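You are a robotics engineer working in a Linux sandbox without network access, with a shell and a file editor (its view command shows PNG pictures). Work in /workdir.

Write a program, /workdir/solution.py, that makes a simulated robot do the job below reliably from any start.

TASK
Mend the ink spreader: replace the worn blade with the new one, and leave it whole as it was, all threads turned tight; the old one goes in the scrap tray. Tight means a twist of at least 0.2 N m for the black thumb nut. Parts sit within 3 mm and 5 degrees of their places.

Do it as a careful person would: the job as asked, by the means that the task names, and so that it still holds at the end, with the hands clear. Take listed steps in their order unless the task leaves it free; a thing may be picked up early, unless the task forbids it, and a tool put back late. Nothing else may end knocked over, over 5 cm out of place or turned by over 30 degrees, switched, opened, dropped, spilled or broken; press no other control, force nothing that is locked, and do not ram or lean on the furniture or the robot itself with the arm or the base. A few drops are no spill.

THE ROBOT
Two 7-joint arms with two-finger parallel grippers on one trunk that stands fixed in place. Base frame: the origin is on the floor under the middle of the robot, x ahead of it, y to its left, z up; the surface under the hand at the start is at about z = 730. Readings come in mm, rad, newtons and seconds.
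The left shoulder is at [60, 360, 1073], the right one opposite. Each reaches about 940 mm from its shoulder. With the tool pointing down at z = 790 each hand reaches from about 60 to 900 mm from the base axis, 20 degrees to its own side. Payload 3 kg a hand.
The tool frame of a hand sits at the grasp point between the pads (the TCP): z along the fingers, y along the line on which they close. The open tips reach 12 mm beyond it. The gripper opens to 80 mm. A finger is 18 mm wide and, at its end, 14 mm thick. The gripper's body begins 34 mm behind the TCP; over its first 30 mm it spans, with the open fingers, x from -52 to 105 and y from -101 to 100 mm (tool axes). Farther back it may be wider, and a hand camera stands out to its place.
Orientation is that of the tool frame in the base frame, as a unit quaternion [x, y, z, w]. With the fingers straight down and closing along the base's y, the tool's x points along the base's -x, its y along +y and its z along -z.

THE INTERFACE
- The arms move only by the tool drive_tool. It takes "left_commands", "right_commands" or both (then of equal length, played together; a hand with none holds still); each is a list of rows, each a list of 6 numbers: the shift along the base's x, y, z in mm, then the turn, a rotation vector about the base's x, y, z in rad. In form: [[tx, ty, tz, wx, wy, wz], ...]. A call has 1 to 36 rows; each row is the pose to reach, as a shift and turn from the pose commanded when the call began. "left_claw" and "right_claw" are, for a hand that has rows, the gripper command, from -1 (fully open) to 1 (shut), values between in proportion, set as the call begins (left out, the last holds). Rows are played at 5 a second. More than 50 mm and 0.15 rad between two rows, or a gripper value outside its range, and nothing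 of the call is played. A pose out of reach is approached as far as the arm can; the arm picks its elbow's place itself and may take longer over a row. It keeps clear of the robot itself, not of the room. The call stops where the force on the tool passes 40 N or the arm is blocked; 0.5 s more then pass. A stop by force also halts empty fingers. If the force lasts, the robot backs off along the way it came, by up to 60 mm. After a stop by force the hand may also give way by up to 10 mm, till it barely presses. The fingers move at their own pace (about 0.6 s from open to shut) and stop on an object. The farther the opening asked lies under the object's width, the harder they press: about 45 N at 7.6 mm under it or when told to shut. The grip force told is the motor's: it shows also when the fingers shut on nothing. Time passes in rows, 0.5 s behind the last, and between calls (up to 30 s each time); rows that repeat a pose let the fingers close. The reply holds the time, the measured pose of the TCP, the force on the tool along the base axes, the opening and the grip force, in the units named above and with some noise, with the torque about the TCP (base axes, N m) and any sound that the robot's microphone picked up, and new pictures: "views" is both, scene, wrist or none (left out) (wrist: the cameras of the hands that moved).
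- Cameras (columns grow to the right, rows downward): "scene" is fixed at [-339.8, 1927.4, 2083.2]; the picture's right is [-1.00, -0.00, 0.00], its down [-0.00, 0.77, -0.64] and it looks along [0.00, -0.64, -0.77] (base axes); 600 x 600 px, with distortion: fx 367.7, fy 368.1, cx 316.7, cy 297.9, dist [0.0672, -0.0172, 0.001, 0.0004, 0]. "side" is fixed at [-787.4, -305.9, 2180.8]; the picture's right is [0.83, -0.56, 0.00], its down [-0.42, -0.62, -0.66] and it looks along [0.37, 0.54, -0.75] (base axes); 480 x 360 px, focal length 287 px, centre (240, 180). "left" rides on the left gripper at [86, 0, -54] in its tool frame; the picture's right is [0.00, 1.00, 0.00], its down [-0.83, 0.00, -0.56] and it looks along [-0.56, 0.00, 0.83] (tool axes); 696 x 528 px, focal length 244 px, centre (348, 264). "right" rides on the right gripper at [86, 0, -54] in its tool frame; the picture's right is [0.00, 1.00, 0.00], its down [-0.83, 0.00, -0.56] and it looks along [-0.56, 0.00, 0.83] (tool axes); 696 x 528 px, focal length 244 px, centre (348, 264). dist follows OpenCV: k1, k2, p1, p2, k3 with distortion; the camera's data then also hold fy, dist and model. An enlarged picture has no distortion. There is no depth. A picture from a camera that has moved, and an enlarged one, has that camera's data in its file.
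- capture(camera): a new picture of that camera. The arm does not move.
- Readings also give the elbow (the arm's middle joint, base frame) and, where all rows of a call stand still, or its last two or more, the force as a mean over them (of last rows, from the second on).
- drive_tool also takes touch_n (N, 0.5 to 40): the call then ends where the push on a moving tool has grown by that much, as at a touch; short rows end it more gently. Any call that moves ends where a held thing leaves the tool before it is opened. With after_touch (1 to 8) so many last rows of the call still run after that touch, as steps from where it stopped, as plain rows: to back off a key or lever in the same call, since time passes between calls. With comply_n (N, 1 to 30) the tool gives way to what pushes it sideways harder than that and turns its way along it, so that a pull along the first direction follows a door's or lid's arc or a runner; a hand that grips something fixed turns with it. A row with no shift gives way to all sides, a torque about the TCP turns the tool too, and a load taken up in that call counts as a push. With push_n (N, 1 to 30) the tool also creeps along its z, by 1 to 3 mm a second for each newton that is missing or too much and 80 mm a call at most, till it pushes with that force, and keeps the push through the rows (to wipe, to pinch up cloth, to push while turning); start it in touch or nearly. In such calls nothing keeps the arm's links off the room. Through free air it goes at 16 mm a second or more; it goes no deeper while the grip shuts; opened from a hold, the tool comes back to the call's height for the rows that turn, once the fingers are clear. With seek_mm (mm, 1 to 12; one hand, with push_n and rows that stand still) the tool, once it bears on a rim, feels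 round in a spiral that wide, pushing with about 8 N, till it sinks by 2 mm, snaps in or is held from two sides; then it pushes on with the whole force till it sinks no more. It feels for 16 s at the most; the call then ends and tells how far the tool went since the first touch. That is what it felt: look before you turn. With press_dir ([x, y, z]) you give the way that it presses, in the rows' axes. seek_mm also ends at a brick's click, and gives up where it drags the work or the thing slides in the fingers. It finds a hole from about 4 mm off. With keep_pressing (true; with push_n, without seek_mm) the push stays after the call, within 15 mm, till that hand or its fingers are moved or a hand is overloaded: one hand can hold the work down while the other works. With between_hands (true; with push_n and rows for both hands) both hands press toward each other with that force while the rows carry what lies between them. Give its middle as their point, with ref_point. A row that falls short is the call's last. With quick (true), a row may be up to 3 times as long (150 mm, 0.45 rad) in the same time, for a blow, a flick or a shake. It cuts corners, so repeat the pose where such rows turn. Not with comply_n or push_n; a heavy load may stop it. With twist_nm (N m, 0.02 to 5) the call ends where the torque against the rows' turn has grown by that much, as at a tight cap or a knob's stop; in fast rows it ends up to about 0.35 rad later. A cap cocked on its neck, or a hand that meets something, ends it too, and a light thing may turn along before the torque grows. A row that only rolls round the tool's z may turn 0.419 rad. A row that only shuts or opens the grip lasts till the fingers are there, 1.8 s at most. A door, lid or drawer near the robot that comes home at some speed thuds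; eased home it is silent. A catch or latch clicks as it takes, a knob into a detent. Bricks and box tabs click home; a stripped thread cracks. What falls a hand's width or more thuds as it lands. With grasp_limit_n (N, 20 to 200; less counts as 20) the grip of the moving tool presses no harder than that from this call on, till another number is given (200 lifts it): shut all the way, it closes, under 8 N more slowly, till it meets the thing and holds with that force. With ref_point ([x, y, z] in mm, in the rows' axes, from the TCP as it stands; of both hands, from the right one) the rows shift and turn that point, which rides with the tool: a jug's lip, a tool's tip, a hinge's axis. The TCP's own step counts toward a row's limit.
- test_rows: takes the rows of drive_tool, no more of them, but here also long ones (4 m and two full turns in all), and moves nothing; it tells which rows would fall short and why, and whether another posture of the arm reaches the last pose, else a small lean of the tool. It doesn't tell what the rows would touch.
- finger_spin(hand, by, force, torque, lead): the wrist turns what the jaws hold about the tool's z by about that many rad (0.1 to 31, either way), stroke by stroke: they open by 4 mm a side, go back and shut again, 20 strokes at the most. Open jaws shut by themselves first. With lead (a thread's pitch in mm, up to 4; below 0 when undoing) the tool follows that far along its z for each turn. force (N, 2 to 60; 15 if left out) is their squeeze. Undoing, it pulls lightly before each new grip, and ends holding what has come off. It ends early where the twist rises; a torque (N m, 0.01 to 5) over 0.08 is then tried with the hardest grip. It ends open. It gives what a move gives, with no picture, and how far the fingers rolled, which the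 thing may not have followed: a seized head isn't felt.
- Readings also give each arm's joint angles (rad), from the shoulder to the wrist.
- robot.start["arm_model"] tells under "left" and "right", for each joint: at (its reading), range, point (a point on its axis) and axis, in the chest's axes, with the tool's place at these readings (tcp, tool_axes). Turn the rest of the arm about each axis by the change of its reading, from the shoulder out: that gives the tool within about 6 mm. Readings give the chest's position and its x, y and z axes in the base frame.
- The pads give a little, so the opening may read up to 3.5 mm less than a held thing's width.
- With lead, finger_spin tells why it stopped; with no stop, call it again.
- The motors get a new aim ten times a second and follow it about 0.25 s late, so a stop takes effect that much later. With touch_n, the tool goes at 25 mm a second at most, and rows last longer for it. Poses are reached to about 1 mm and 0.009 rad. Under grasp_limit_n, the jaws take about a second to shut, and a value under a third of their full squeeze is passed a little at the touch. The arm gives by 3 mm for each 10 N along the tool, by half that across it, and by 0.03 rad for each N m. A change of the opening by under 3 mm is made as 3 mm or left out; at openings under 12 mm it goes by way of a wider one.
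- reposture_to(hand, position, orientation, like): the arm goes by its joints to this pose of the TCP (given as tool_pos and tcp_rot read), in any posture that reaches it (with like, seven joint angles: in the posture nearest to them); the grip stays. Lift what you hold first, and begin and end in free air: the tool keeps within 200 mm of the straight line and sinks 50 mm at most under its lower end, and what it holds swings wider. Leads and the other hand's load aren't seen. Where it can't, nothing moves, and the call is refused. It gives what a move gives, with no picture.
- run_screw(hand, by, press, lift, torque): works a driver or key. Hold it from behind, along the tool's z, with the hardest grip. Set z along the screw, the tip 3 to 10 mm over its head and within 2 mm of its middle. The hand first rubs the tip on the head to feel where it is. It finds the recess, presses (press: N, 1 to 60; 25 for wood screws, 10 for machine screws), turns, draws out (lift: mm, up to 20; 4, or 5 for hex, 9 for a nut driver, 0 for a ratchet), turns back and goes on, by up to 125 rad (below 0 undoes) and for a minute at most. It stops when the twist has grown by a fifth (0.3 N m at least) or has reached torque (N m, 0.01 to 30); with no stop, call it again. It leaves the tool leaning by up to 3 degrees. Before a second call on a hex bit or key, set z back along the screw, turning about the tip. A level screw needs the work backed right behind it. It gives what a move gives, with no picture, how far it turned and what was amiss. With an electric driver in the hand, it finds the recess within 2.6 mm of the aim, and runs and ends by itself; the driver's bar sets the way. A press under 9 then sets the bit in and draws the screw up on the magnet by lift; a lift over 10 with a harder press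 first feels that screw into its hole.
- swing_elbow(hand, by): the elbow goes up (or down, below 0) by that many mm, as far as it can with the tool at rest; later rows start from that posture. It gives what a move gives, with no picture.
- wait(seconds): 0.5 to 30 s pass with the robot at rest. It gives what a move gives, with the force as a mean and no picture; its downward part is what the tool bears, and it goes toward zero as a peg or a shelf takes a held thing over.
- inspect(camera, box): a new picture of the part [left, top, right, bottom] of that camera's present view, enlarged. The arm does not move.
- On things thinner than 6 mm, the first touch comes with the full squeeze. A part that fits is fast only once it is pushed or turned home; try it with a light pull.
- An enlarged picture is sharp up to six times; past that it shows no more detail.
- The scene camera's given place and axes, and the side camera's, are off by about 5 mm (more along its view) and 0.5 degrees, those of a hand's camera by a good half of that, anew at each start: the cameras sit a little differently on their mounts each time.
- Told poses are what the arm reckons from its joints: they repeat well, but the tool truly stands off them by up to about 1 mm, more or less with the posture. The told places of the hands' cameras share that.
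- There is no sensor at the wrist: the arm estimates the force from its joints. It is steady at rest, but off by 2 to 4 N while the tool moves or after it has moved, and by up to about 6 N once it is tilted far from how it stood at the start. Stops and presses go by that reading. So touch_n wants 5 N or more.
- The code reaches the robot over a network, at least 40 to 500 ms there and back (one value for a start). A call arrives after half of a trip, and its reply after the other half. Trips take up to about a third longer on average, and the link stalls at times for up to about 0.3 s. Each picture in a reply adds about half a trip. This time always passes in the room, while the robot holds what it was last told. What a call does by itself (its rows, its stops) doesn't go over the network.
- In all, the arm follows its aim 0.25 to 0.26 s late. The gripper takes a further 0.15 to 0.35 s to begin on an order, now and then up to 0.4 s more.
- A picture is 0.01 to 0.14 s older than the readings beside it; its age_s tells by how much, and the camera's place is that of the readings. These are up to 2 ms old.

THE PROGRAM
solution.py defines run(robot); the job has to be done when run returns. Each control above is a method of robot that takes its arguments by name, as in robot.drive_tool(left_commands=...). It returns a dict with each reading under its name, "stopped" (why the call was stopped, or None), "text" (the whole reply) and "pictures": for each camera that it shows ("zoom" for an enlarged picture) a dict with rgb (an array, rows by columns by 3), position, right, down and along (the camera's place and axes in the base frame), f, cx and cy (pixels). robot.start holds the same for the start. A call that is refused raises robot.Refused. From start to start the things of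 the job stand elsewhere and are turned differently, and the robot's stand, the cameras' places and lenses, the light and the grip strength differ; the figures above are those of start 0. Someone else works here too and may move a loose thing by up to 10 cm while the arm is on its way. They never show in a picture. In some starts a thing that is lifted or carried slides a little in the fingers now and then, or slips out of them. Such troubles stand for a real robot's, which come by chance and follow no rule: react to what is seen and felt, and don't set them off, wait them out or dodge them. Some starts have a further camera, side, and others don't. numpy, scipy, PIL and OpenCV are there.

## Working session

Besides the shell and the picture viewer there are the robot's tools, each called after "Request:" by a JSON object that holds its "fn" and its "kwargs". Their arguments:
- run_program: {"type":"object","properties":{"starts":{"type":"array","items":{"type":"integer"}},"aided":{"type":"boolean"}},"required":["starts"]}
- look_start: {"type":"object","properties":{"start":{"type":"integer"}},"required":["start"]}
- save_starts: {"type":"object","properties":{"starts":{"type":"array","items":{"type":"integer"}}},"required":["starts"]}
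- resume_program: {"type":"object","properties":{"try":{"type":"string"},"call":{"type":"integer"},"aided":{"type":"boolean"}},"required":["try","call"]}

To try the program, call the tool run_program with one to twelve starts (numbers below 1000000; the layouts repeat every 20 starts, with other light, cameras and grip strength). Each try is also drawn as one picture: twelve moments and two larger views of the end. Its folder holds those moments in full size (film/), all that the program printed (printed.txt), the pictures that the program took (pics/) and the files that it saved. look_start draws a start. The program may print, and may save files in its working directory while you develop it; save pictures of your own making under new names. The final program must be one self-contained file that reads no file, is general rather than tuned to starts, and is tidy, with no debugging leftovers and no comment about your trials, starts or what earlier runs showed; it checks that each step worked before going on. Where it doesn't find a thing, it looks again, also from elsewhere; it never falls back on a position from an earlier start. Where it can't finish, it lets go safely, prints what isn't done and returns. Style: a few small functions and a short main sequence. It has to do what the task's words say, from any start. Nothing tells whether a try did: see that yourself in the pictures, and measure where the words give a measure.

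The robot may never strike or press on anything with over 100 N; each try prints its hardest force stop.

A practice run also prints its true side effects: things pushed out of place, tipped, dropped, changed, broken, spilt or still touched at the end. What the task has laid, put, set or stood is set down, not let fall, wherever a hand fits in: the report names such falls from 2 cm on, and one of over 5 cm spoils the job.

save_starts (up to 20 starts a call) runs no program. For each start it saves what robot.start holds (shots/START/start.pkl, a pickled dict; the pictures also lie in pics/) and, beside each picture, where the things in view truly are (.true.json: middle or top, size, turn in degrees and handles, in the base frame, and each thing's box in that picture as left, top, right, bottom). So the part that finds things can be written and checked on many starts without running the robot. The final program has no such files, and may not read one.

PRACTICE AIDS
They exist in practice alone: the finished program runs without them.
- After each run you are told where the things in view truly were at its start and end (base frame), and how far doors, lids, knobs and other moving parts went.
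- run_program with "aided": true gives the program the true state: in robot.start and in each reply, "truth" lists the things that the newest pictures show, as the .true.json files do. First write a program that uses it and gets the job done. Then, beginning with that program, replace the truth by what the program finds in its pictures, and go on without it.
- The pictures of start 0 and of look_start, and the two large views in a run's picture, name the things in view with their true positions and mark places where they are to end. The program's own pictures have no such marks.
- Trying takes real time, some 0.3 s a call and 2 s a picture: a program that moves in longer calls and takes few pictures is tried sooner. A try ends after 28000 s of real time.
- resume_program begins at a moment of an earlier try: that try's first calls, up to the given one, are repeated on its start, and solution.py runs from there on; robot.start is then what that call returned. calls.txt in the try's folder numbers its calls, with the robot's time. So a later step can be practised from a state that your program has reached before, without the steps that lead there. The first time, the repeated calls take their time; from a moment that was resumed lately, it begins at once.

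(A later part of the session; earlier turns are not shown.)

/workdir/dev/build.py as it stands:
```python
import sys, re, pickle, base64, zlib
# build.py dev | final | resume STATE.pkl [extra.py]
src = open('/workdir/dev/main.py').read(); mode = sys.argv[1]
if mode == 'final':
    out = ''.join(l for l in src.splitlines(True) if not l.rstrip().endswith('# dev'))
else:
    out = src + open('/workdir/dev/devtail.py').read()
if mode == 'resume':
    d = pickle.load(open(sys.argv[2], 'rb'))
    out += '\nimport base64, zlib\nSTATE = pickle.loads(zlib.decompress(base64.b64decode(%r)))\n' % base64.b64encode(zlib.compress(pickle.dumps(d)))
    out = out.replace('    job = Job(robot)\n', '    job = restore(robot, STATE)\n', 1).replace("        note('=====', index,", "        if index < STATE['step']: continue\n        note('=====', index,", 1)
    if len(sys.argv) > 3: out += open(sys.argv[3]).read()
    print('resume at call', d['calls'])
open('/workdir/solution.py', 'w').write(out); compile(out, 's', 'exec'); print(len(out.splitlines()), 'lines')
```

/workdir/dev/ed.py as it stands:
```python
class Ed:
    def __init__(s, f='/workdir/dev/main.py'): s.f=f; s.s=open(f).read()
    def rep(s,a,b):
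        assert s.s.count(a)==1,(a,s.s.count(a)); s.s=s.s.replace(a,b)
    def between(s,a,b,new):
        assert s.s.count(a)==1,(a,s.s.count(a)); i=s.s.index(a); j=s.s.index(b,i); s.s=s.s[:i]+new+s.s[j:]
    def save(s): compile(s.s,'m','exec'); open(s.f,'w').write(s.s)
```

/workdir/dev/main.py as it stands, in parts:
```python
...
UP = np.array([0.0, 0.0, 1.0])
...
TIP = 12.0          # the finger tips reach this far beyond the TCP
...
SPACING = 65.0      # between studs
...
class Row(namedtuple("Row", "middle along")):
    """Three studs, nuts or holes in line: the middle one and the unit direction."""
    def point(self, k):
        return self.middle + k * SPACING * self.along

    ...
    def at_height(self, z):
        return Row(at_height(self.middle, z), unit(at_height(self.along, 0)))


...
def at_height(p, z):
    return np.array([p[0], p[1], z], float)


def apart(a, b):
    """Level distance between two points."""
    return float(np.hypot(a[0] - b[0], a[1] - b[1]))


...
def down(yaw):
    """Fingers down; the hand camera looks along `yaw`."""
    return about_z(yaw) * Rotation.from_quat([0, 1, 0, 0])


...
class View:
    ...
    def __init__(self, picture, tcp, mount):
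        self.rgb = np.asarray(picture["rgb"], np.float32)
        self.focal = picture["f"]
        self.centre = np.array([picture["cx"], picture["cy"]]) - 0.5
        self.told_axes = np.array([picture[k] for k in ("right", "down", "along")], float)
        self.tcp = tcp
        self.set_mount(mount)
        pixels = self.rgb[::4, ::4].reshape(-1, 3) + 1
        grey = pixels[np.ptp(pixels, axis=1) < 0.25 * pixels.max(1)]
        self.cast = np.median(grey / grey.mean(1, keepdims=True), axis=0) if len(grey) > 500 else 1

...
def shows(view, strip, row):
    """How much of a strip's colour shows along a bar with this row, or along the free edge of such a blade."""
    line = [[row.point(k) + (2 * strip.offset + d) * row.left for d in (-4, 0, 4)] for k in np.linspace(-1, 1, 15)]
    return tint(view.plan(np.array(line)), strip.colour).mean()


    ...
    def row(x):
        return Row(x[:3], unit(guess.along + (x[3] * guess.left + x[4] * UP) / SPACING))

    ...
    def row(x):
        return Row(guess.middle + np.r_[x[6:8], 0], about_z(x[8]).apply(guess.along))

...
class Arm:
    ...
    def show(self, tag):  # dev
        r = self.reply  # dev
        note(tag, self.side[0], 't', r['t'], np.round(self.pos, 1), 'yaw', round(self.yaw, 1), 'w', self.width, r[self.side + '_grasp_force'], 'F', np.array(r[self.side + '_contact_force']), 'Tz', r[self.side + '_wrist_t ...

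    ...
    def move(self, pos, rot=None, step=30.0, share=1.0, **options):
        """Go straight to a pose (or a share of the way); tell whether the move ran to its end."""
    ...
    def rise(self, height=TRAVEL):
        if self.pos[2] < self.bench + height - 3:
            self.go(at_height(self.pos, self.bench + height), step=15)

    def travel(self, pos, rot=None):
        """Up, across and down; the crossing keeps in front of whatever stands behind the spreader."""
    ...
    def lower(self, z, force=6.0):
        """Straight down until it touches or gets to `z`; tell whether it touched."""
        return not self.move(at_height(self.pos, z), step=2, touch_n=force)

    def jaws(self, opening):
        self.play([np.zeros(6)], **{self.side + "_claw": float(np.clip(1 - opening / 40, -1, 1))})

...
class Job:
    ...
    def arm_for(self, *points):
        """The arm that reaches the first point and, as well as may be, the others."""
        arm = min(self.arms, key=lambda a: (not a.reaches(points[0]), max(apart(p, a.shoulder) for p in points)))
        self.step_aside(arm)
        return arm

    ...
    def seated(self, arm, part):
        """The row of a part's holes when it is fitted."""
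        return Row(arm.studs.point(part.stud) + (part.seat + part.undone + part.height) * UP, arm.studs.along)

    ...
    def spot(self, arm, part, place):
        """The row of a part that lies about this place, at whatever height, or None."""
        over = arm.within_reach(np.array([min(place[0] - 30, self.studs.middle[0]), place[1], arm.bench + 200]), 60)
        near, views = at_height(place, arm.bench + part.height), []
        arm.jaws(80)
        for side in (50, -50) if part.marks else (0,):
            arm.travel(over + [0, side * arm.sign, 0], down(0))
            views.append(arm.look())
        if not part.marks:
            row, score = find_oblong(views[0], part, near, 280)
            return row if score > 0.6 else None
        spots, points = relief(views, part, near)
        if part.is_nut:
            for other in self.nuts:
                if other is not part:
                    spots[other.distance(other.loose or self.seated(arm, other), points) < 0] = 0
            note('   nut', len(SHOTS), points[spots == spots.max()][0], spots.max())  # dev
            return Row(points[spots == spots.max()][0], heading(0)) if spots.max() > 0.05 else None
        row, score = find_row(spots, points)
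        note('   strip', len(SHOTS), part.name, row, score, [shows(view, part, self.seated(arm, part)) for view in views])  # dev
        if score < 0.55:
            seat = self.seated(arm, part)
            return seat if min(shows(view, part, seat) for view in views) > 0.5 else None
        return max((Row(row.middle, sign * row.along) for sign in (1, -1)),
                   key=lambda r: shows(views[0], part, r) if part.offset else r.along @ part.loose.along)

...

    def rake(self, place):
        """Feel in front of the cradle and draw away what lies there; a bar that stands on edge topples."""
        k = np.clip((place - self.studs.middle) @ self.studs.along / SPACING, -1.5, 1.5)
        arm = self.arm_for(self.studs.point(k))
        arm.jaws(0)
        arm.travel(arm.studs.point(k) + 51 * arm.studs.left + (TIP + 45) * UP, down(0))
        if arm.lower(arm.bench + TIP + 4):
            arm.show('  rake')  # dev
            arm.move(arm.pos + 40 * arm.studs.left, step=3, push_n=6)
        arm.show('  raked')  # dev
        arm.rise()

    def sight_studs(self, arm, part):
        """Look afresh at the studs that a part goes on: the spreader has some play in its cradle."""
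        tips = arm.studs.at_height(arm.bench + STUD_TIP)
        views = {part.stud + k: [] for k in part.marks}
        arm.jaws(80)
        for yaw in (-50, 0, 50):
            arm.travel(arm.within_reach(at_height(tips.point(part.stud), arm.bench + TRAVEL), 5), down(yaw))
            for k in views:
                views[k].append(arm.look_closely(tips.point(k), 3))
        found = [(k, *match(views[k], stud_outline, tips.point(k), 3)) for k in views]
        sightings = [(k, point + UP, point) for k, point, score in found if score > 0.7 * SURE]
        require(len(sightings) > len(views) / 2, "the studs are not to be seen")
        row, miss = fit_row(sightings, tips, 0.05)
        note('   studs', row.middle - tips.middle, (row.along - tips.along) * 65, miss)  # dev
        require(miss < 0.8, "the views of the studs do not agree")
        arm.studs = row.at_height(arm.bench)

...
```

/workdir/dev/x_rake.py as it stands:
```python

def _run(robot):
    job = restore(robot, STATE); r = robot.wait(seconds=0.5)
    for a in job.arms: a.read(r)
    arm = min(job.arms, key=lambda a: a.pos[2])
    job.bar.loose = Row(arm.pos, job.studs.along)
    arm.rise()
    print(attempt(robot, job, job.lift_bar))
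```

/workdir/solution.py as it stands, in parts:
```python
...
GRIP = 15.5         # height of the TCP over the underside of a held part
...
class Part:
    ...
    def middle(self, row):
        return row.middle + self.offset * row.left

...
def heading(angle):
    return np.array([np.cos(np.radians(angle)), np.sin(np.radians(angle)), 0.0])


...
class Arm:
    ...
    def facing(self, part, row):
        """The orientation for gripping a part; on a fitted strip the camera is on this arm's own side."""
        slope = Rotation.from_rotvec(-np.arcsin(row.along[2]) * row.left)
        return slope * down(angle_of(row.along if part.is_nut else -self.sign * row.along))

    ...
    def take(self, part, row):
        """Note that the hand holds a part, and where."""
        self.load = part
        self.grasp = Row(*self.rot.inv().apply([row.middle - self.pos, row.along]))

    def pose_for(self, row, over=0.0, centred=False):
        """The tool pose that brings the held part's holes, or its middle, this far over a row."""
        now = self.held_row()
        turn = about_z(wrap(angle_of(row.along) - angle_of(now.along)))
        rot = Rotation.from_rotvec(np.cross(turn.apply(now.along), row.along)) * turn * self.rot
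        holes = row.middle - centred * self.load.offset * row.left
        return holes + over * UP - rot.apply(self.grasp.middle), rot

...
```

```bash
cd /workdir && d=$(ls -d runs/027*); echo $d; grep -av "match" $d/log.txt | sed 's/Row(middle=array//; s/along=array//; s/stopped in row.*hand): //; s/ Tz.*q \[[^]]*\]//; s/np.float32//g' | cut -c1-170
```

```text
runs/027_start62
   strip 65 clamp bar ([626.5, -59.8, 745.7]), ([-0.01,  1.  , -0.02])) 0.37 [(0.21166651), (0.20272191)]
  rake r t 508.8 [631.2 -59.1 765.1] yaw 0.2 w 0.0 32.4 F [ 0.4 -0.5  1.1] TOUCH 
  raked r t 512.4 [591.8 -58.9 765.1] yaw 0.2 w 0.0 32.8 F [ 1.9 -1.2  5.8]  
   strip 67 clamp bar ([577.5, -61.8, 767.7]), ([-0.19,  0.9 ,  0.38])) 0.34 [(0.21381699), (0.21009386)]
   strip 69 clamp bar ([566.16, -60.38, 784.7 ]), ([-0.1 ,  0.98,  0.16])) 0.35 [(0.22222222), (0.21177414)]
   strip 71 clamp bar ([585.66, -43.38, 757.7 ]), ([ 0.02, -0.99,  0.17])) 0.35 [(0.117264226), (0.08888889)]
   strip 73 clamp bar ([503.66,  58.62, 764.5 ]), ([-0.84,  0.43, -0.34])) 0.01 [(0.18352659), (0.15555556)]
   strip 75 clamp bar ([ 445.66, -207.88,  768.7 ]), ([-0.01,  0.92, -0.4 ])) 0.27 [(0.10659123), (0.13753687)]
   strip 77 clamp bar None 0.0 [(0.47911605), (0.06666667)]
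   strip 79 clamp bar ([ 921.66, -206.88,  778.7 ]), ([ 0.  , -1.  ,  0.06])) 0.29 [(0.35555556), (0.06666667)]
TROUBLE the clamp bar is not to be seen
   strip 82 clamp bar ([576.5, -60.3, 770.7]), ([-0.18,  0.91,  0.38])) 0.31 [(0.22222222), (0.18933056)]
  raked r t 620.7 [631.4 -59.9 746.4] yaw 0.2 w 0.0 31.2 F [ 0.9 -0.4  1.1]  
   strip 84 clamp bar ([452.5, -48.8, 790.7]), ([ 0.02, -0.99,  0.16])) 0.27 [(0.21777739), (0.219266)]
   strip 86 clamp bar ([563.66, -59.38, 788.7 ]), ([-0.08,  0.99,  0.13])) 0.31 [(0.22222222), (0.22222222)]
   strip 88 clamp bar ([585.16, -42.38, 744.7 ]), ([ 0.01, -0.99, -0.13])) 0.35 [(0.11111111), (0.08888889)]
   strip 90 clamp bar ([501.66,  84.12, 768.5 ]), ([-0.83,  0.42, -0.37])) 0.01 [(0.19239824), (0.15555556)]
   strip 92 clamp bar ([ 445.16, -357.38,  764.7 ]), ([0.02, 0.91, 0.4 ])) 0.27 [(0.09098489), (0.13333334)]
   strip 94 clamp bar None 0.0 [(0.4382218), (0.067524694)]
   strip 96 clamp bar ([ 921.66, -202.38,  762.7 ]), ([0.  , 0.98, 0.19])) 0.27 [(0.35555556), (0.06666667)]
TROUBLE the clamp bar is not to be seen
   strip 99 clamp bar ([581. , -58.8, 761.7]), ([ 0.09,  0.97, -0.23])) 0.29 [(0.21494514), (0.2194492)]
  raked r t 728.7 [630.4 -59.2 747.1] yaw 0.2 w 0.0 20.5 F [1.1 0.2 1.4]  
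   strip 101 clamp bar ([445.5, -20.8, 742.7]), ([ 0.01, -1.  ,  0.06])) 0.26 [(0.21230944), (0.20778777)]
   strip 103 clamp bar ([568.16, -65.38, 772.7 ]), ([ 0.16, -0.91, -0.38])) 0.32 [(0.22222222), (0.22222222)]
   strip 105 clamp bar ([585.66, -44.88, 759.7 ]), ([ 0.02, -1.  ,  0.05])) 0.34 [(0.11585522), (0.08888889)]
   strip 107 clamp bar ([503.16,  63.12, 738.5 ]), ([-0.92,  0.4 ,  0.03])) 0.01 [(0.17777778), (0.1494467)]
   strip 109 clamp bar ([ 445.66, -280.38,  776.7 ]), ([ 0.01, -0.94,  0.33])) 0.28 [(0.10213827), (0.14453366)]
   strip 111 clamp bar None 0.0 [(0.46263936), (0.08888889)]
   strip 113 clamp bar ([ 921.66, -207.38,  777.7 ]), ([ 0.  ,  1.  , -0.05])) 0.28 [(0.35555556), (0.06666667)]
TROUBLE the clamp bar is not to be seen
   strip 116 clamp bar ([577. , -61.3, 770.7]), ([-0.18,  0.9 ,  0.4 ])) 0.38 [(0.20453002), (0.22002974)]
  raked r t 837.5 [631.3 -59.7 746.4] yaw 0.3 w 0.0 32.4 F [ 0.9 -1.1  0.8]  
   strip 118 clamp bar ([445. , -25.3, 739.7]), ([ 0.  , -1.  ,  0.02])) 0.27 [(0.21592262), (0.21621537)]
   strip 120 clamp bar ([565.66, -60.88, 786.7 ]), ([ 0.08, -0.99, -0.13])) 0.34 [(0.22222222), (0.22222222)]
   strip 122 clamp bar ([586.16, -69.88, 767.7 ]), ([0.01, 0.91, 0.42])) 0.34 [(0.11111111), (0.11111111)]
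   strip 124 clamp bar ([444.66, 153.12, 762.5 ]), ([0.01, 0.93, 0.37])) 0.26 [(0.17777778), (0.15093516)]
   strip 126 clamp bar ([ 445.66, -276.88,  778.7 ]), ([-0.01,  0.95, -0.31])) 0.29 [(0.089481965), (0.15071885)]
   strip 128 clamp bar None 0.0 [(0.4702571), (0.06666667)]
   strip 130 clamp bar ([ 921.66, -208.88,  777.7 ]), ([ 0.  ,  1.  , -0.08])) 0.28 [(0.35555556), (0.06666667)]
TROUBLE the clamp bar is not to be seen
   strip 133 clamp bar ([575. , -60.8, 774.7]), ([-0.16,  0.93,  0.33])) 0.36 [(0.21091188), (0.18826891)]
  raked r t 946.0 [631.6 -59.4 746.7] yaw 0.3 w 0.0 32.5 F [ 1.6 -0.7  1.4]  
   strip 135 clamp bar ([452.5, -48.8, 789.7]), ([ 0.02, -0.98,  0.17])) 0.27 [(0.20473225), (0.19333225)]
   strip 137 clamp bar ([566.16, -60.88, 784.7 ]), ([ 0.13, -0.97, -0.22])) 0.34 [(0.22222222), (0.22222222)]
   strip 139 clamp bar ([586.16, -39.88, 772.7 ]), ([ 0.02, -0.92,  0.39])) 0.35 [(0.11223509), (0.09107229)]
   strip 141 clamp bar ([501.66,  64.12, 743.5 ]), ([-0.91,  0.41,  0.02])) 0.01 [(0.15555556), (0.15555556)]
   strip 143 clamp bar ([ 446.16, -320.88,  789.7 ]), ([-0.01, -0.99, -0.16])) 0.29 [(0.08888889), (0.14896809)]
   strip 145 clamp bar None 0.0 [(0.43677056), (0.06666667)]
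   strip 147 clamp bar ([ 921.66, -275.38,  758.7 ]), ([ 0.  ,  1.  , -0.06])) 0.3 [(0.35555556), (0.06666667)]
TROUBLE the clamp bar is not to be seen
```

```bash
cd /workdir/dev && python3 - <<'E'
from ed import Ed
e=Ed()
e.between('    def rake(self, place):','    def sight_studs(','''    def rake(self, place):
        """Feel in front of the cradle and draw away what lies there; then topple it if it stands on edge."""
        k = np.clip((place - self.studs.middle) @ self.studs.along / SPACING, -1.5, 1.5)
        arm = self.arm_for(self.studs.point(k))
        slot, away = arm.studs.point(k) + 51 * arm.studs.left + TIP * UP, arm.studs.left
        arm.jaws(0)
        arm.travel(slot + 45 * UP, down(0))
        if arm.lower(slot[2] + 4):
            arm.show('  rake')  # dev
            arm.move(arm.pos + 32 * away, step=3, push_n=6)
            arm.travel(slot + 45 * UP)
        arm.lower(slot[2] + 19)
        arm.move(at_height(slot + 60 * away, max(arm.pos[2], slot[2] + 19)), step=5, touch_n=10)
        arm.show('  raked')  # dev
        arm.rise()

''')
e.rep('''        if score < 0.55:
            seat = self.seated(arm, part)
            return seat if min(shows(view, part, seat) for view in views) > 0.5 else None
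''','''        if score < 0.55:
            seat = self.seated(arm, part)
            fitted = apart(place, seat.middle) < 170 and min(shows(view, part, seat) for view in views) > 0.5
            return seat if fitted else None
''')
e.save()
E
cd .. && python3 dev/build.py resume runs/026_start62/state06.pkl dev/x_rake.py; cat > dev/l.sh <<'E'
#!/bin/bash
grep -av "match\|settle\|stroke\|oblong" $1/log.txt | sed 's/Row(middle=array//; s/along=array//; s/stopped in row.*hand): //; s/ Tz.*q \[[^]]*\]//; s/np.float32//g' | cut -c1-${2:-150}
E
chmod +x dev/l.sh
```

```text
resume at call 235
1057 lines
```

Request:
{"fn": "resume_program", "kwargs": {"try": "runs/026_start62", "call": 251}}

```text
start 62: the program ran to its end; ended at 579 s after 58 calls; force stops 0; side effects: none; picture: runs/028_start62/film.png
truly, at the start (base frame, mm): new blade middle [594.0, -324.0, 734.0], turned 180.0 degrees; long clamp bar middle [681.0, -60.0, 768.0], turned -90.0 degrees; black thumb nut middle [681.0, 5.0, 780.0], turned -90.0 degrees; black thumb nut middle [681.0, -60.0, 780.0], turned -90.0 degrees; black thumb nut middle [681.0, -125.0, 780.0], turned -90.0 degrees; worn blade middle [668.0, -60.0, 758.0], turned -90.0 degrees; blade scrap top [822.0, 223.0, 734.0], turned -82.0 degrees; squeegee handle middle [715.0, -60.0, 760.0], turned -90.0 degrees; drop block middle [650.0, 390.0, 742.0], turned -100.0 degrees; red lock middle [545.0, 440.0, 740.0], turned -75.0 degrees; red thumb nut middle [580.0, -635.0, 737.0], turned -90.0 degrees; scrap tray middle [822.0, 223.0, 742.0], turned -82.0 degrees; red thumb nut middle [645.0, -635.0, 737.0], turned -90.0 degrees
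truly, at the end (base frame, mm): new blade middle [594.0, -324.0, 734.0], turned 180.0 degrees; long clamp bar middle [509.0, -194.0, 735.0], turned -90.0 degrees; black thumb nut middle [556.0, 32.0, 737.0], turned -12.0 degrees; black thumb nut middle [559.0, -60.0, 737.0], turned -102.0 degrees; black thumb nut middle [564.0, -150.0, 737.0], turned -103.0 degrees; worn blade middle [668.0, -59.0, 758.0], turned -90.0 degrees; blade scrap top [822.0, 223.0, 734.0], turned -82.0 degrees; squeegee handle middle [715.0, -59.0, 760.0], turned -90.0 degrees; red lock middle [545.0, 440.0, 740.0], turned -75.0 degrees; letter r block middle [545.0, 550.0, 742.0], turned -165.0 degrees; drop block middle [650.0, 390.0, 742.0], turned -100.0 degrees; letter n block middle [540.0, 670.0, 742.0], turned -82.0 degrees
None
```

```bash
cd /workdir && dev/l.sh runs/028_start62 | head -30
```

```text
   strip 65 clamp bar ([608.5, -89.3, 752.7]), ([0.34, 0.92, 0.21])) 0.34 [(0.2117889), (0.18426213)]
  rake r t 508.7 [631.2 -59.1 765. ] yaw 0.1 w 0.0 32.2 F [ 0.4 -1.   0.7] TOUCH 
  raked r t 522.8 [571.1 -59.3 762.2] yaw 0.0 w 0.0 32.3 F [ 0.9 -0.6  0.3]  
   strip 67 clamp bar ([587.5, -60.8, 739.7]), ([-0.05,  1.  ,  0.02])) 1.11 [(0.22222222), (0.21067032)]
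   found  
   measure clamp bar [-0.34  1.04 -0.09] [ 0.39  0.02 -0.04] 0.38
  at grip r t 552.9 [586.3 -35.9 745.8] yaw 92.8 w 36.1 0.1 F [-0.6 -0.9  0.5]  
   measure clamp bar [-0.18  0.28 -0.13] [ 0.08  0.   -0.04] 0.49
  lifted r t 560.5 [586.4 -36.3 775.6] yaw 92.8 w 21.4 42.0 F [ 0.7  0.3 -1.4]  
  parked r t 576.1 [ 511.1 -169.4  745.6] yaw 90.0 w 21.4 42.2 F [ 0.4  0.1 -1.1] TOUCH 
```

```bash
cd /workdir/dev && python3 - <<'E'
from ed import Ed
e=Ed()
e.rep('''            arm.travel(at_height(part.middle(place), arm.bench + GRIP + 25), arm.facing(part, place))
''','''            arm.travel(*arm.pose_for(place, over=25))
''')
e.rep('''arm.take(nut, Row(arm.pos, heading(0)))''','''arm.take(nut, Row(arm.pos, heading(arm.yaw)))''')
e.save()
E
cd .. && sed -i "s/^SLIP = .*/SLIP = dict(nut=0.2, strip=0.5, most=4)/" dev/x_slip.py && python3 dev/build.py dev && cat dev/x_slip.py >> solution.py
```

```text
1045 lines
```

Request:
{"fn": "run_program", "kwargs": {"starts": [60,61,64,67,68,69,50,31,34,35], "aided": true}}

```text
start 60: the program ran to its end; ended at 1512 s after 967 calls; force stops 0; side effects: none; picture: runs/029_start60/film.png
truly, at the start (base frame, mm): new blade middle [645.0, -108.0, 734.0], turned 14.0 degrees; long clamp bar middle [731.0, 90.0, 768.0], turned -90.0 degrees; black thumb nut middle [731.0, 155.0, 780.0], turned -90.0 degrees; black thumb nut middle [731.0, 90.0, 780.0], turned -90.0 degrees; black thumb nut middle [731.0, 25.0, 780.0], turned -90.0 degrees; worn blade middle [718.0, 90.0, 758.0], turned -90.0 degrees; blade scrap top [685.0, 310.0, 734.0], turned -86.0 degrees; red thumb nut middle [630.0, -485.0, 737.0], turned -90.0 degrees; red thumb nut middle [695.0, -485.0, 737.0], turned -90.0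 degrees; scrap tray middle [685.0, 310.0, 742.0], turned -86.0 degrees; squeegee handle middle [765.0, 90.0, 760.0], turned -90.0 degrees; short clamp bar middle [830.0, -485.0, 735.0], turned 1.0 degrees; corner guide middle [645.0, -560.0, 738.0], turned 4.0 degrees; corner guide middle [727.0, -560.0, 738.0], turned -85.0 degrees
truly, at the end (base frame, mm): new blade middle [718.0, 89.0, 758.0], turned -89.0 degrees; long clamp bar middle [731.0, 89.0, 768.0], turned -89.0 degrees; black thumb nut middle [730.0, 155.0, 780.0], turned -89.0 degrees; black thumb nut middle [731.0, 90.0, 780.0], turned -90.0 degrees; black thumb nut middle [732.0, 25.0, 780.0], turned -90.0 degrees; worn blade middle [685.0, 309.0, 738.0], turned 4.0 degrees; blade scrap top [685.0, 309.0, 734.0], turned -86.0 degrees; red thumb nut middle [630.0, -485.0, 737.0], turned -90.0 degrees; red lock middle [595.0, 590.0, 740.0], turned -75.0 degrees; corner guide middle [645.0, -560.0, 738.0], turned 4.0 degrees; red thumb nut middle [695.0, -485.0, 737.0], turned -90.0 degrees; scrap tray middle [685.0, 309.0, 742.0], turned -86.0 degrees; drop block middle [700.0, 540.0, 742.0], turned -100.0 degrees; letter r block middle [595.0, 700.0, 742.0], turned -165.0 degrees; corner guide middle [727.0, -560.0, 738.0], turned -85.0 degrees
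retry: unscrew the thumb nut slipped out of the hand
retry: lift_bar the clamp bar slipped out of the hand
retry: lift_bar the clamp bar slipped out of the hand
retry: lift_bar the clamp bar slipped out of the hand
The blade is replaced and the three nuts are tight.

start 61: the program ran to its end; ended at 1581 s after 945 calls; force stops 0; side effects: none; picture: runs/029_start61/film.png
truly, at the start (base frame, mm): new blade middle [628.0, -243.0, 734.0], turned -79.0 degrees; long clamp bar middle [731.0, -60.0, 768.0], turned -90.0 degrees; black thumb nut middle [731.0, 5.0, 780.0], turned -90.0 degrees; black thumb nut middle [731.0, -60.0, 780.0], turned -90.0 degrees; black thumb nut middle [731.0, -125.0, 780.0], turned -90.0 degrees; worn blade middle [718.0, -60.0, 758.0], turned -90.0 degrees; blade scrap top [698.0, 202.0, 734.0], turned -74.0 degrees; scrap tray middle [698.0, 202.0, 742.0], turned -74.0 degrees; squeegee handle middle [765.0, -60.0, 760.0], turned -90.0 degrees; drop block middle [700.0, 390.0, 742.0], turned -100.0 degrees; red lock middle [595.0, 440.0, 740.0], turned -75.0 degrees; red thumb nut middle [630.0, -635.0, 737.0], turned -90.0 degrees
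truly, at the end (base frame, mm): new blade middle [718.0, -59.0, 758.0], turned -90.0 degrees; long clamp bar middle [731.0, -59.0, 768.0], turned -90.0 degrees; black thumb nut middle [731.0, 6.0, 780.0], turned -66.0 degrees; black thumb nut middle [731.0, -59.0, 780.0], turned -105.0 degrees; black thumb nut middle [731.0, -124.0, 780.0], turned -88.0 degrees; worn blade middle [698.0, 202.0, 738.0], turned 16.0 degrees; blade scrap top [698.0, 202.0, 734.0], turned -74.0 degrees; red lock middle [595.0, 440.0, 740.0], turned -75.0 degrees; letter r block middle [595.0, 550.0, 742.0], turned -165.0 degrees; drop block middle [700.0, 390.0, 742.0], turned -100.0 degrees; letter n block middle [590.0, 670.0, 742.0], turned -82.0 degrees; red thumb nut middle [630.0, -635.0, 737.0], turned -90.0 degrees
retry: fit_strip the new blade slipped out of the hand
retry: fit_strip the clamp bar slipped out of the hand
retry: screw_on the thumb nut slipped out of the hand
The blade is replaced and the three nuts are tight.

start 64: the program ran to its end; ended at 1595 s after 1010 calls; force stops 0; side effects: none; picture: runs/029_start64/film.png
truly, at the start (base frame, mm): new blade middle [735.0, -151.0, 734.0], turned -151.0 degrees; long clamp bar middle [681.0, 90.0, 768.0], turned -90.0 degrees; black thumb nut middle [681.0, 155.0, 780.0], turned -90.0 degrees; black thumb nut middle [681.0, 90.0, 780.0], turned -90.0 degrees; black thumb nut middle [681.0, 25.0, 780.0], turned -90.0 degrees; worn blade middle [668.0, 90.0, 758.0], turned -90.0 degrees; blade scrap top [633.0, 368.0, 734.0], turned -98.0 degrees; scrap tray middle [633.0, 368.0, 742.0], turned -98.0 degrees; drop block middle [650.0, 540.0, 742.0], turned -100.0 degrees; squeegee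 handle middle [715.0, 90.0, 760.0], turned -90.0 degrees; red lock middle [545.0, 590.0, 740.0], turned -75.0 degrees; letter t block middle [755.0, 545.0, 742.0], turned 80.0 degrees
truly, at the end (base frame, mm): new blade middle [668.0, 90.0, 758.0], turned -91.0 degrees; long clamp bar middle [681.0, 90.0, 768.0], turned -91.0 degrees; black thumb nut middle [682.0, 155.0, 780.0], turned -76.0 degrees; black thumb nut middle [681.0, 90.0, 780.0], turned -90.0 degrees; black thumb nut middle [680.0, 25.0, 780.0], turned -90.0 degrees; worn blade middle [634.0, 369.0, 738.0], turned -8.0 degrees; blade scrap top [633.0, 368.0, 734.0], turned -98.0 degrees; red thumb nut middle [580.0, -485.0, 737.0], turned -90.0 degrees; red lock middle [545.0, 590.0, 740.0], turned -75.0 degrees; corner guide middle [595.0, -560.0, 738.0], turned 4.0 degrees; scrap tray middle [633.0, 368.0, 742.0], turned -98.0 degrees; red thumb nut middle [645.0, -485.0, 737.0], turned -90.0 degrees; drop block middle [650.0, 540.0, 742.0], turned -100.0 degrees; corner guide middle [677.0, -560.0, 738.0], turned -85.0 degrees; letter r block middle [545.0, 700.0, 742.0], turned -165.0 degrees
retry: unscrew the thumb nut slipped out of the hand
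retry: lift_bar the clamp bar slipped out of the hand
retry: fit_strip the clamp bar slipped out of the hand
retry: fit_strip the clamp bar slipped out of the hand
The blade is replaced and the three nuts are tight.

start 67: the program ran to its end; ended at 1572 s after 875 calls; force stops 0; side effects: none; picture: runs/029_start67/film.png
truly, at the start (base frame, mm): new blade middle [585.0, -196.0, 734.0], turned -6.0 degrees; long clamp bar middle [681.0, 40.0, 768.0], turned -90.0 degrees; black thumb nut middle [681.0, 105.0, 780.0], turned -90.0 degrees; black thumb nut middle [681.0, 40.0, 780.0], turned -90.0 degrees; black thumb nut middle [681.0, -25.0, 780.0], turned -90.0 degrees; worn blade middle [668.0, 40.0, 758.0], turned -90.0 degrees; blade scrap top [742.0, 347.0, 734.0], turned -75.0 degrees; scrap tray middle [742.0, 347.0, 742.0], turned -75.0 degrees; drop block middle [650.0, 490.0, 742.0], turned -100.0 degrees; red lock middle [545.0, 540.0, 740.0], turned -75.0 degrees; letter t block middle [755.0, 495.0, 742.0], turned 80.0 degrees; squeegee handle middle [715.0, 40.0, 760.0], turned -90.0 degrees; red thumb nut middle [645.0, -535.0, 737.0], turned -90.0 degrees; red thumb nut middle [580.0, -535.0, 737.0], turned -90.0 degrees; letter r block middle [545.0, 650.0, 742.0], turned -165.0 degrees; short clamp bar middle [780.0, -535.0, 735.0], turned 1.0 degrees
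truly, at the end (base frame, mm): new blade middle [668.0, 41.0, 758.0], turned -91.0 degrees; long clamp bar middle [681.0, 40.0, 768.0], turned -91.0 degrees; black thumb nut middle [681.0, 105.0, 780.0], turned -92.0 degrees; black thumb nut middle [681.0, 40.0, 780.0], turned -94.0 degrees; black thumb nut middle [680.0, -25.0, 780.0], turned -83.0 degrees; worn blade middle [741.0, 346.0, 738.0], turned 15.0 degrees; blade scrap top [742.0, 347.0, 734.0], turned -75.0 degrees; red lock middle [545.0, 540.0, 740.0], turned -75.0 degrees; red thumb nut middle [580.0, -535.0, 737.0], turned -90.0 degrees; drop block middle [650.0, 490.0, 742.0], turned -100.0 degrees; letter r block middle [545.0, 650.0, 742.0], turned -165.0 degrees; red thumb nut middle [645.0, -535.0, 737.0], turned -90.0 degrees; corner guide middle [595.0, -610.0, 738.0], turned 4.0 degrees; corner guide middle [677.0, -610.0, 738.0], turned -85.0 degrees
retry: scrap_worn_blade the worn blade slipped out of the hand
retry: scrap_worn_blade the worn blade slipped out of the hand
The blade is replaced and the three nuts are tight.

start 68: the program ran to its end; ended at 1684 s after 950 calls; force stops 0; side effects: none; picture: runs/029_start68/film.png
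truly, at the start (base frame, mm): new blade middle [605.0, -324.0, 734.0], turned 164.0 degrees; long clamp bar middle [631.0, -110.0, 768.0], turned -90.0 degrees; black thumb nut middle [631.0, -45.0, 780.0], turned -90.0 degrees; black thumb nut middle [631.0, -110.0, 780.0], turned -90.0 degrees; black thumb nut middle [631.0, -175.0, 780.0], turned -90.0 degrees; worn blade middle [618.0, -110.0, 758.0], turned -90.0 degrees; blade scrap top [578.0, 159.0, 734.0], turned -85.0 degrees; scrap tray middle [578.0, 159.0, 742.0], turned -85.0 degrees; drop block middle [600.0, 340.0, 742.0], turned -100.0 degrees; letter t block middle [705.0, 345.0, 742.0], turned 80.0 degrees; squeegee handle middle [665.0, -110.0, 760.0], turned -90.0 degrees; red lock middle [495.0, 390.0, 740.0], turned -75.0 degrees; squeegee leaflet middle [918.0, -71.0, 863.0], turned -97.0 degrees
truly, at the end (base frame, mm): new blade middle [619.0, -109.0, 758.0], turned -90.0 degrees; long clamp bar middle [631.0, -109.0, 768.0], turned -90.0 degrees; black thumb nut middle [632.0, -45.0, 780.0], turned 28.0 degrees; black thumb nut middle [631.0, -110.0, 780.0], turned -97.0 degrees; black thumb nut middle [631.0, -175.0, 780.0], turned -92.0 degrees; worn blade middle [580.0, 161.0, 738.0], turned 5.0 degrees; blade scrap top [578.0, 160.0, 734.0], turned -85.0 degrees; red lock middle [495.0, 390.0, 740.0], turned -75.0 degrees; letter r block middle [495.0, 500.0, 742.0], turned -165.0 degrees; drop block middle [600.0, 340.0, 742.0], turned -100.0 degrees; letter n block middle [490.0, 620.0, 742.0], turned -82.0 degrees; red thumb nut middle [530.0, -685.0, 737.0], turned -90.0 degrees; letter t block middle [705.0, 345.0, 742.0], turned 80.0 degrees; scrap tray middle [578.0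, 160.0, 742.0], turned -85.0 degrees; red thumb nut middle [595.0, -685.0, 737.0], turned -90.0 degrees; leaf block middle [495.0, 740.0, 742.0], turned -10.0 degrees
retry: fit_strip the new blade slipped out of the hand
retry: screw_on the thumb nut slipped out of the hand
The blade is replaced and the three nuts are tight.

start 69: the program ran to its end; ended at 913 s after 529 calls; force stops 0; side effects: none; picture: runs/029_start69/film.png
truly, at the start (base frame, mm): new blade middle [501.0, -271.0, 734.0], turned -168.0 degrees; long clamp bar middle [581.0, -60.0, 768.0], turned -90.0 degrees; black thumb nut middle [581.0, 5.0, 780.0], turned -90.0 degrees; black thumb nut middle [581.0, -60.0, 780.0], turned -90.0 degrees; black thumb nut middle [581.0, -125.0, 780.0], turned -90.0 degrees; worn blade middle [568.0, -60.0, 758.0], turned -90.0 degrees; blade scrap top [628.0, 189.0, 734.0], turned -97.0 degrees; scrap tray middle [628.0, 189.0, 742.0], turned -97.0 degrees; squeegee handle middle [615.0, -60.0, 760.0], turned -90.0 degrees; squeegee leaflet middle [791.0, -162.0, 863.0], turned -87.0 degrees; letter t block middle [655.0, 395.0, 742.0], turned 80.0 degrees; drop block middle [550.0, 390.0, 742.0], turned -100.0 degrees
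truly, at the end (base frame, mm): new blade middle [566.0, -61.0, 768.0], turned -78.0 degrees; long clamp bar middle [493.0, -59.0, 735.0], turned -90.0 degrees; black thumb nut middle [430.0, 31.0, 737.0], turned -3.0 degrees; black thumb nut middle [431.0, -59.0, 737.0], turned -94.0 degrees; black thumb nut middle [431.0, -151.0, 737.0], turned -94.0 degrees; worn blade middle [628.0, 188.0, 738.0], turned -6.0 degrees; blade scrap top [627.0, 189.0, 734.0], turned -97.0 degrees; red lock middle [445.0, 440.0, 740.0], turned -75.0 degrees; letter r block middle [445.0, 550.0, 742.0], turned -165.0 degrees; drop block middle [550.0, 390.0, 742.0], turned -100.0 degrees; red thumb nut middle [480.0, -635.0, 737.0], turned -90.0 degrees; letter n block middle [440.0, 670.0, 742.0], turned -82.0 degrees; letter t block middle [655.0, 395.0, 742.0], turned 80.0 degrees; red thumb nut middle [545.0, -635.0, 737.0], turned -90.0 degrees; corner guide middle [495.0, -710.0, 738.0], turned 4.0 degrees; scrap tray middle [627.0, 189.0, 742.0], turned -97.0 degrees
retry: fit_strip the new blade slipped out of the hand
retry: fit_strip the new blade slipped out of the hand
retry: fit_strip the new blade slipped out of the hand
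retry: fit_strip the studs are not to be seen
retry: fit_strip the studs are not to be seen
Stopped while fitting the new blade: the studs are not to be seen. Not done: fitting the new blade; fitting the clamp bar; screwing nut 1 on; screwing nut 3 on; screwing nut 2 on

start 50: the program ran to its end; ended at 851 s after 499 calls; force stops 0; side effects: none; picture: runs/029_start50/film.png
truly, at the start (base frame, mm): new blade middle [467.0, 20.0, 734.0], turned 86.0 degrees; long clamp bar middle [581.0, -10.0, 768.0], turned -90.0 degrees; black thumb nut middle [581.0, 55.0, 780.0], turned -90.0 degrees; black thumb nut middle [581.0, -10.0, 780.0], turned -90.0 degrees; black thumb nut middle [581.0, -75.0, 780.0], turned -90.0 degrees; worn blade middle [568.0, -10.0, 758.0], turned -90.0 degrees; blade scrap top [629.0, 277.0, 734.0], turned -102.0 degrees; scrap tray middle [629.0, 277.0, 742.0], turned -102.0 degrees; drop block middle [550.0, 440.0, 742.0], turned -100.0 degrees; squeegee handle middle [615.0, -10.0, 760.0], turned -90.0 degrees; squeegee leaflet middle [868.0, -101.0, 863.0], turned -98.0 degrees; letter t block middle [655.0, 445.0, 742.0], turned 80.0 degrees; red lock middle [445.0, 490.0, 740.0], turned -75.0 degrees
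truly, at the end (base frame, mm): new blade middle [467.0, 18.0, 734.0], turned 86.0 degrees; long clamp bar middle [498.0, -167.0, 735.0], turned -90.0 degrees; black thumb nut middle [408.0, 89.0, 737.0], turned -1.0 degrees; black thumb nut middle [399.0, -31.0, 737.0], turned -100.0 degrees; black thumb nut middle [425.0, -122.0, 737.0], turned 68.0 degrees; worn blade middle [506.0, 160.0, 734.0], turned 0.0 degrees; blade scrap top [629.0, 277.0, 734.0], turned -102.0 degrees; red lock middle [445.0, 490.0, 740.0], turned -75.0 degrees; drop block middle [550.0, 440.0, 742.0], turned -100.0 degrees; letter r block middle [445.0, 600.0, 742.0], turned -165.0 degrees; red thumb nut middle [480.0, -585.0, 737.0], turned -90.0 degrees; red thumb nut middle [545.0, -585.0, 737.0], turned -90.0 degrees; letter t block middle [655.0, 445.0, 742.0], turned 80.0 degrees; corner guide middle [495.0, -660.0, 738.0], turned 4.0 degrees; scrap tray middle [629.0, 277.0, 742.0], turned -102.0 degrees; corner guide middle [577.0, -660.0, 738.0], turned -85.0 degrees
retry: unscrew the thumb nut slipped out of the hand
retry: scrap_worn_blade the worn blade slipped out of the hand
retry: scrap_worn_blade something is in the way of the worn blade
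retry: scrap_worn_blade something is in the way of the worn blade
retry: scrap_worn_blade the worn blade slipped out of the hand
retry: scrap_worn_blade something is in the way of the worn blade
Stopped while putting the worn blade in the scrap tray: something is in the way of the worn blade. Not done: putting the worn blade in the scrap tray; fitting the new blade; fitting the clamp bar; screwing nut 1 on; screwing nut 3 on; screwing nut 2 on

start 31: the program ran to its end; ended at 1499 s after 869 calls; force stops 0; side effects: none; picture: runs/029_start31/film.png
truly, at the start (base frame, mm): new blade middle [653.0, -199.0, 734.0], turned 116.0 degrees; long clamp bar middle [681.0, 40.0, 768.0], turned -90.0 degrees; black thumb nut middle [681.0, 105.0, 780.0], turned -90.0 degrees; black thumb nut middle [681.0, 40.0, 780.0], turned -90.0 degrees; black thumb nut middle [681.0, -25.0, 780.0], turned -90.0 degrees; worn blade middle [668.0, 40.0, 758.0], turned -90.0 degrees; blade scrap top [704.0, 320.0, 734.0], turned -82.0 degrees; scrap tray middle [704.0, 320.0, 742.0], turned -82.0 degrees; drop block middle [650.0, 490.0, 742.0], turned -100.0 degrees; squeegee handle middle [715.0, 40.0, 760.0], turned -90.0 degrees; red lock middle [545.0, 540.0, 740.0], turned -75.0 degrees; letter t block middle [755.0, 495.0, 742.0], turned 80.0 degrees
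truly, at the end (base frame, mm): new blade middle [669.0, 40.0, 758.0], turned -90.0 degrees; long clamp bar middle [682.0, 40.0, 768.0], turned -90.0 degrees; black thumb nut middle [680.0, 105.0, 780.0], turned -94.0 degrees; black thumb nut middle [681.0, 40.0, 780.0], turned -90.0 degrees; black thumb nut middle [681.0, -25.0, 780.0], turned -94.0 degrees; worn blade middle [704.0, 322.0, 738.0], turned 9.0 degrees; blade scrap top [704.0, 321.0, 734.0], turned -82.0 degrees; red lock middle [545.0, 540.0, 740.0], turned -75.0 degrees; red thumb nut middle [580.0, -535.0, 737.0], turned -90.0 degrees; drop block middle [650.0, 490.0, 742.0], turned -100.0 degrees; letter r block middle [545.0, 650.0, 742.0], turned -165.0 degrees; red thumb nut middle [645.0, -535.0, 737.0], turned -90.0 degrees; corner guide middle [595.0, -610.0, 738.0], turned 4.0 degrees; scrap tray middle [704.0, 321.0, 742.0], turned -82.0 degrees; corner guide middle [677.0, -610.0, 738.0], turned -85.0 degrees
retry: fit_strip the new blade slipped out of the hand
The blade is replaced and the three nuts are tight.

start 34: the program ran to its end; ended at 1573 s after 986 calls; force stops 1, the hardest at 40 N; side effects: none; picture: runs/029_start34/film.png
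truly, at the start (base frame, mm): new blade middle [604.0, -4.0, 734.0], turned 107.0 degrees; long clamp bar middle [731.0, 90.0, 768.0], turned -90.0 degrees; black thumb nut middle [731.0, 155.0, 780.0], turned -90.0 degrees; black thumb nut middle [731.0, 90.0, 780.0], turned -90.0 degrees; black thumb nut middle [731.0, 25.0, 780.0], turned -90.0 degrees; worn blade middle [718.0, 90.0, 758.0], turned -90.0 degrees; blade scrap top [715.0, 334.0, 734.0], turned -80.0 degrees; scrap tray middle [715.0, 334.0, 742.0], turned -80.0 degrees; squeegee handle middle [765.0, 90.0, 760.0], turned -90.0 degrees; red thumb nut middle [630.0, -485.0, 737.0], turned -90.0 degrees; red thumb nut middle [695.0, -485.0, 737.0], turned -90.0 degrees; drop block middle [700.0, 540.0, 742.0], turned -100.0 degrees; red lock middle [595.0, 590.0, 740.0], turned -75.0 degrees
truly, at the end (base frame, mm): new blade middle [718.0, 89.0, 758.0], turned -89.0 degrees; long clamp bar middle [731.0, 90.0, 768.0], turned -90.0 degrees; black thumb nut middle [730.0, 155.0, 780.0], turned -91.0 degrees; black thumb nut middle [731.0, 90.0, 780.0], turned -93.0 degrees; black thumb nut middle [731.0, 25.0, 780.0], turned -88.0 degrees; worn blade middle [713.0, 332.0, 738.0], turned 9.0 degrees; blade scrap top [715.0, 333.0, 734.0], turned -81.0 degrees; red thumb nut middle [630.0, -485.0, 737.0], turned -90.0 degrees; red lock middle [595.0, 590.0, 740.0], turned -75.0 degrees; corner guide middle [645.0, -560.0, 738.0], turned 4.0 degrees; red thumb nut middle [695.0, -485.0, 737.0], turned -90.0 degrees; drop block middle [700.0, 540.0, 742.0], turned -100.0 degrees; scrap tray middle [715.0, 333.0, 742.0], turned -81.0 degrees; letter r block middle [595.0, 700.0, 742.0], turned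 -165.0 degrees; corner guide middle [727.0, -560.0, 738.0], turned -85.0 degrees
retry: unscrew the thumb nut slipped out of the hand
retry: lift_bar the clamp bar slipped out of the hand
retry: lift_bar the clamp bar slipped out of the hand
retry: lift_bar the clamp bar slipped out of the hand
The blade is replaced and the three nuts are tight.

start 35: the program ran to its end; ended at 1169 s after 700 calls; force stops 0; side effects: none; picture: runs/029_start35/film.png
truly, at the start (base frame, mm): new blade middle [670.0, -245.0, 734.0], turned 1.0 degrees; long clamp bar middle [731.0, -10.0, 768.0], turned -90.0 degrees; black thumb nut middle [731.0, 55.0, 780.0], turned -90.0 degrees; black thumb nut middle [731.0, -10.0, 780.0], turned -90.0 degrees; black thumb nut middle [731.0, -75.0, 780.0], turned -90.0 degrees; worn blade middle [718.0, -10.0, 758.0], turned -90.0 degrees; blade scrap top [764.0, 280.0, 734.0], turned -67.0 degrees; scrap tray middle [764.0, 280.0, 742.0], turned -67.0 degrees; drop block middle [700.0, 440.0, 742.0], turned -100.0 degrees; red lock middle [595.0, 490.0, 740.0], turned -75.0 degrees; letter t block middle [805.0, 445.0, 742.0], turned 80.0 degrees; squeegee handle middle [765.0, -10.0, 760.0], turned -90.0 degrees; letter r block middle [595.0, 600.0, 742.0], turned -165.0 degrees
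truly, at the end (base frame, mm): new blade middle [718.0, -9.0, 759.0], turned -90.0 degrees; long clamp bar middle [710.0, -9.0, 774.0], turned -90.0 degrees; black thumb nut middle [579.0, 80.0, 737.0], turned -3.0 degrees; black thumb nut middle [580.0, -9.0, 737.0], turned -94.0 degrees; black thumb nut middle [580.0, -102.0, 737.0], turned -94.0 degrees; worn blade middle [763.0, 280.0, 738.0], turned 23.0 degrees; blade scrap top [765.0, 280.0, 734.0], turned -67.0 degrees; red lock middle [595.0, 490.0, 740.0], turned -75.0 degrees; letter r block middle [595.0, 600.0, 742.0], turned -165.0 degrees; red thumb nut middle [630.0, -585.0, 737.0], turned -90.0 degrees; drop block middle [700.0, 440.0, 742.0], turned -100.0 degrees; red thumb nut middle [695.0, -585.0, 737.0], turned -90.0 degrees; corner guide middle [645.0, -660.0, 738.0], turned 4.0 degrees
retry: fit_strip the clamp bar slipped out of the hand
retry: fit_strip the clamp bar is not to be seen
retry: fit_strip the clamp bar is not to be seen
retry: fit_strip the clamp bar is not to be seen
retry: fit_strip the clamp bar is not to be seen
Stopped while fitting the clamp bar: the clamp bar is not to be seen. Not done: fitting the clamp bar; screwing nut 1 on; screwing nut 3 on; screwing nut 2 on
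```

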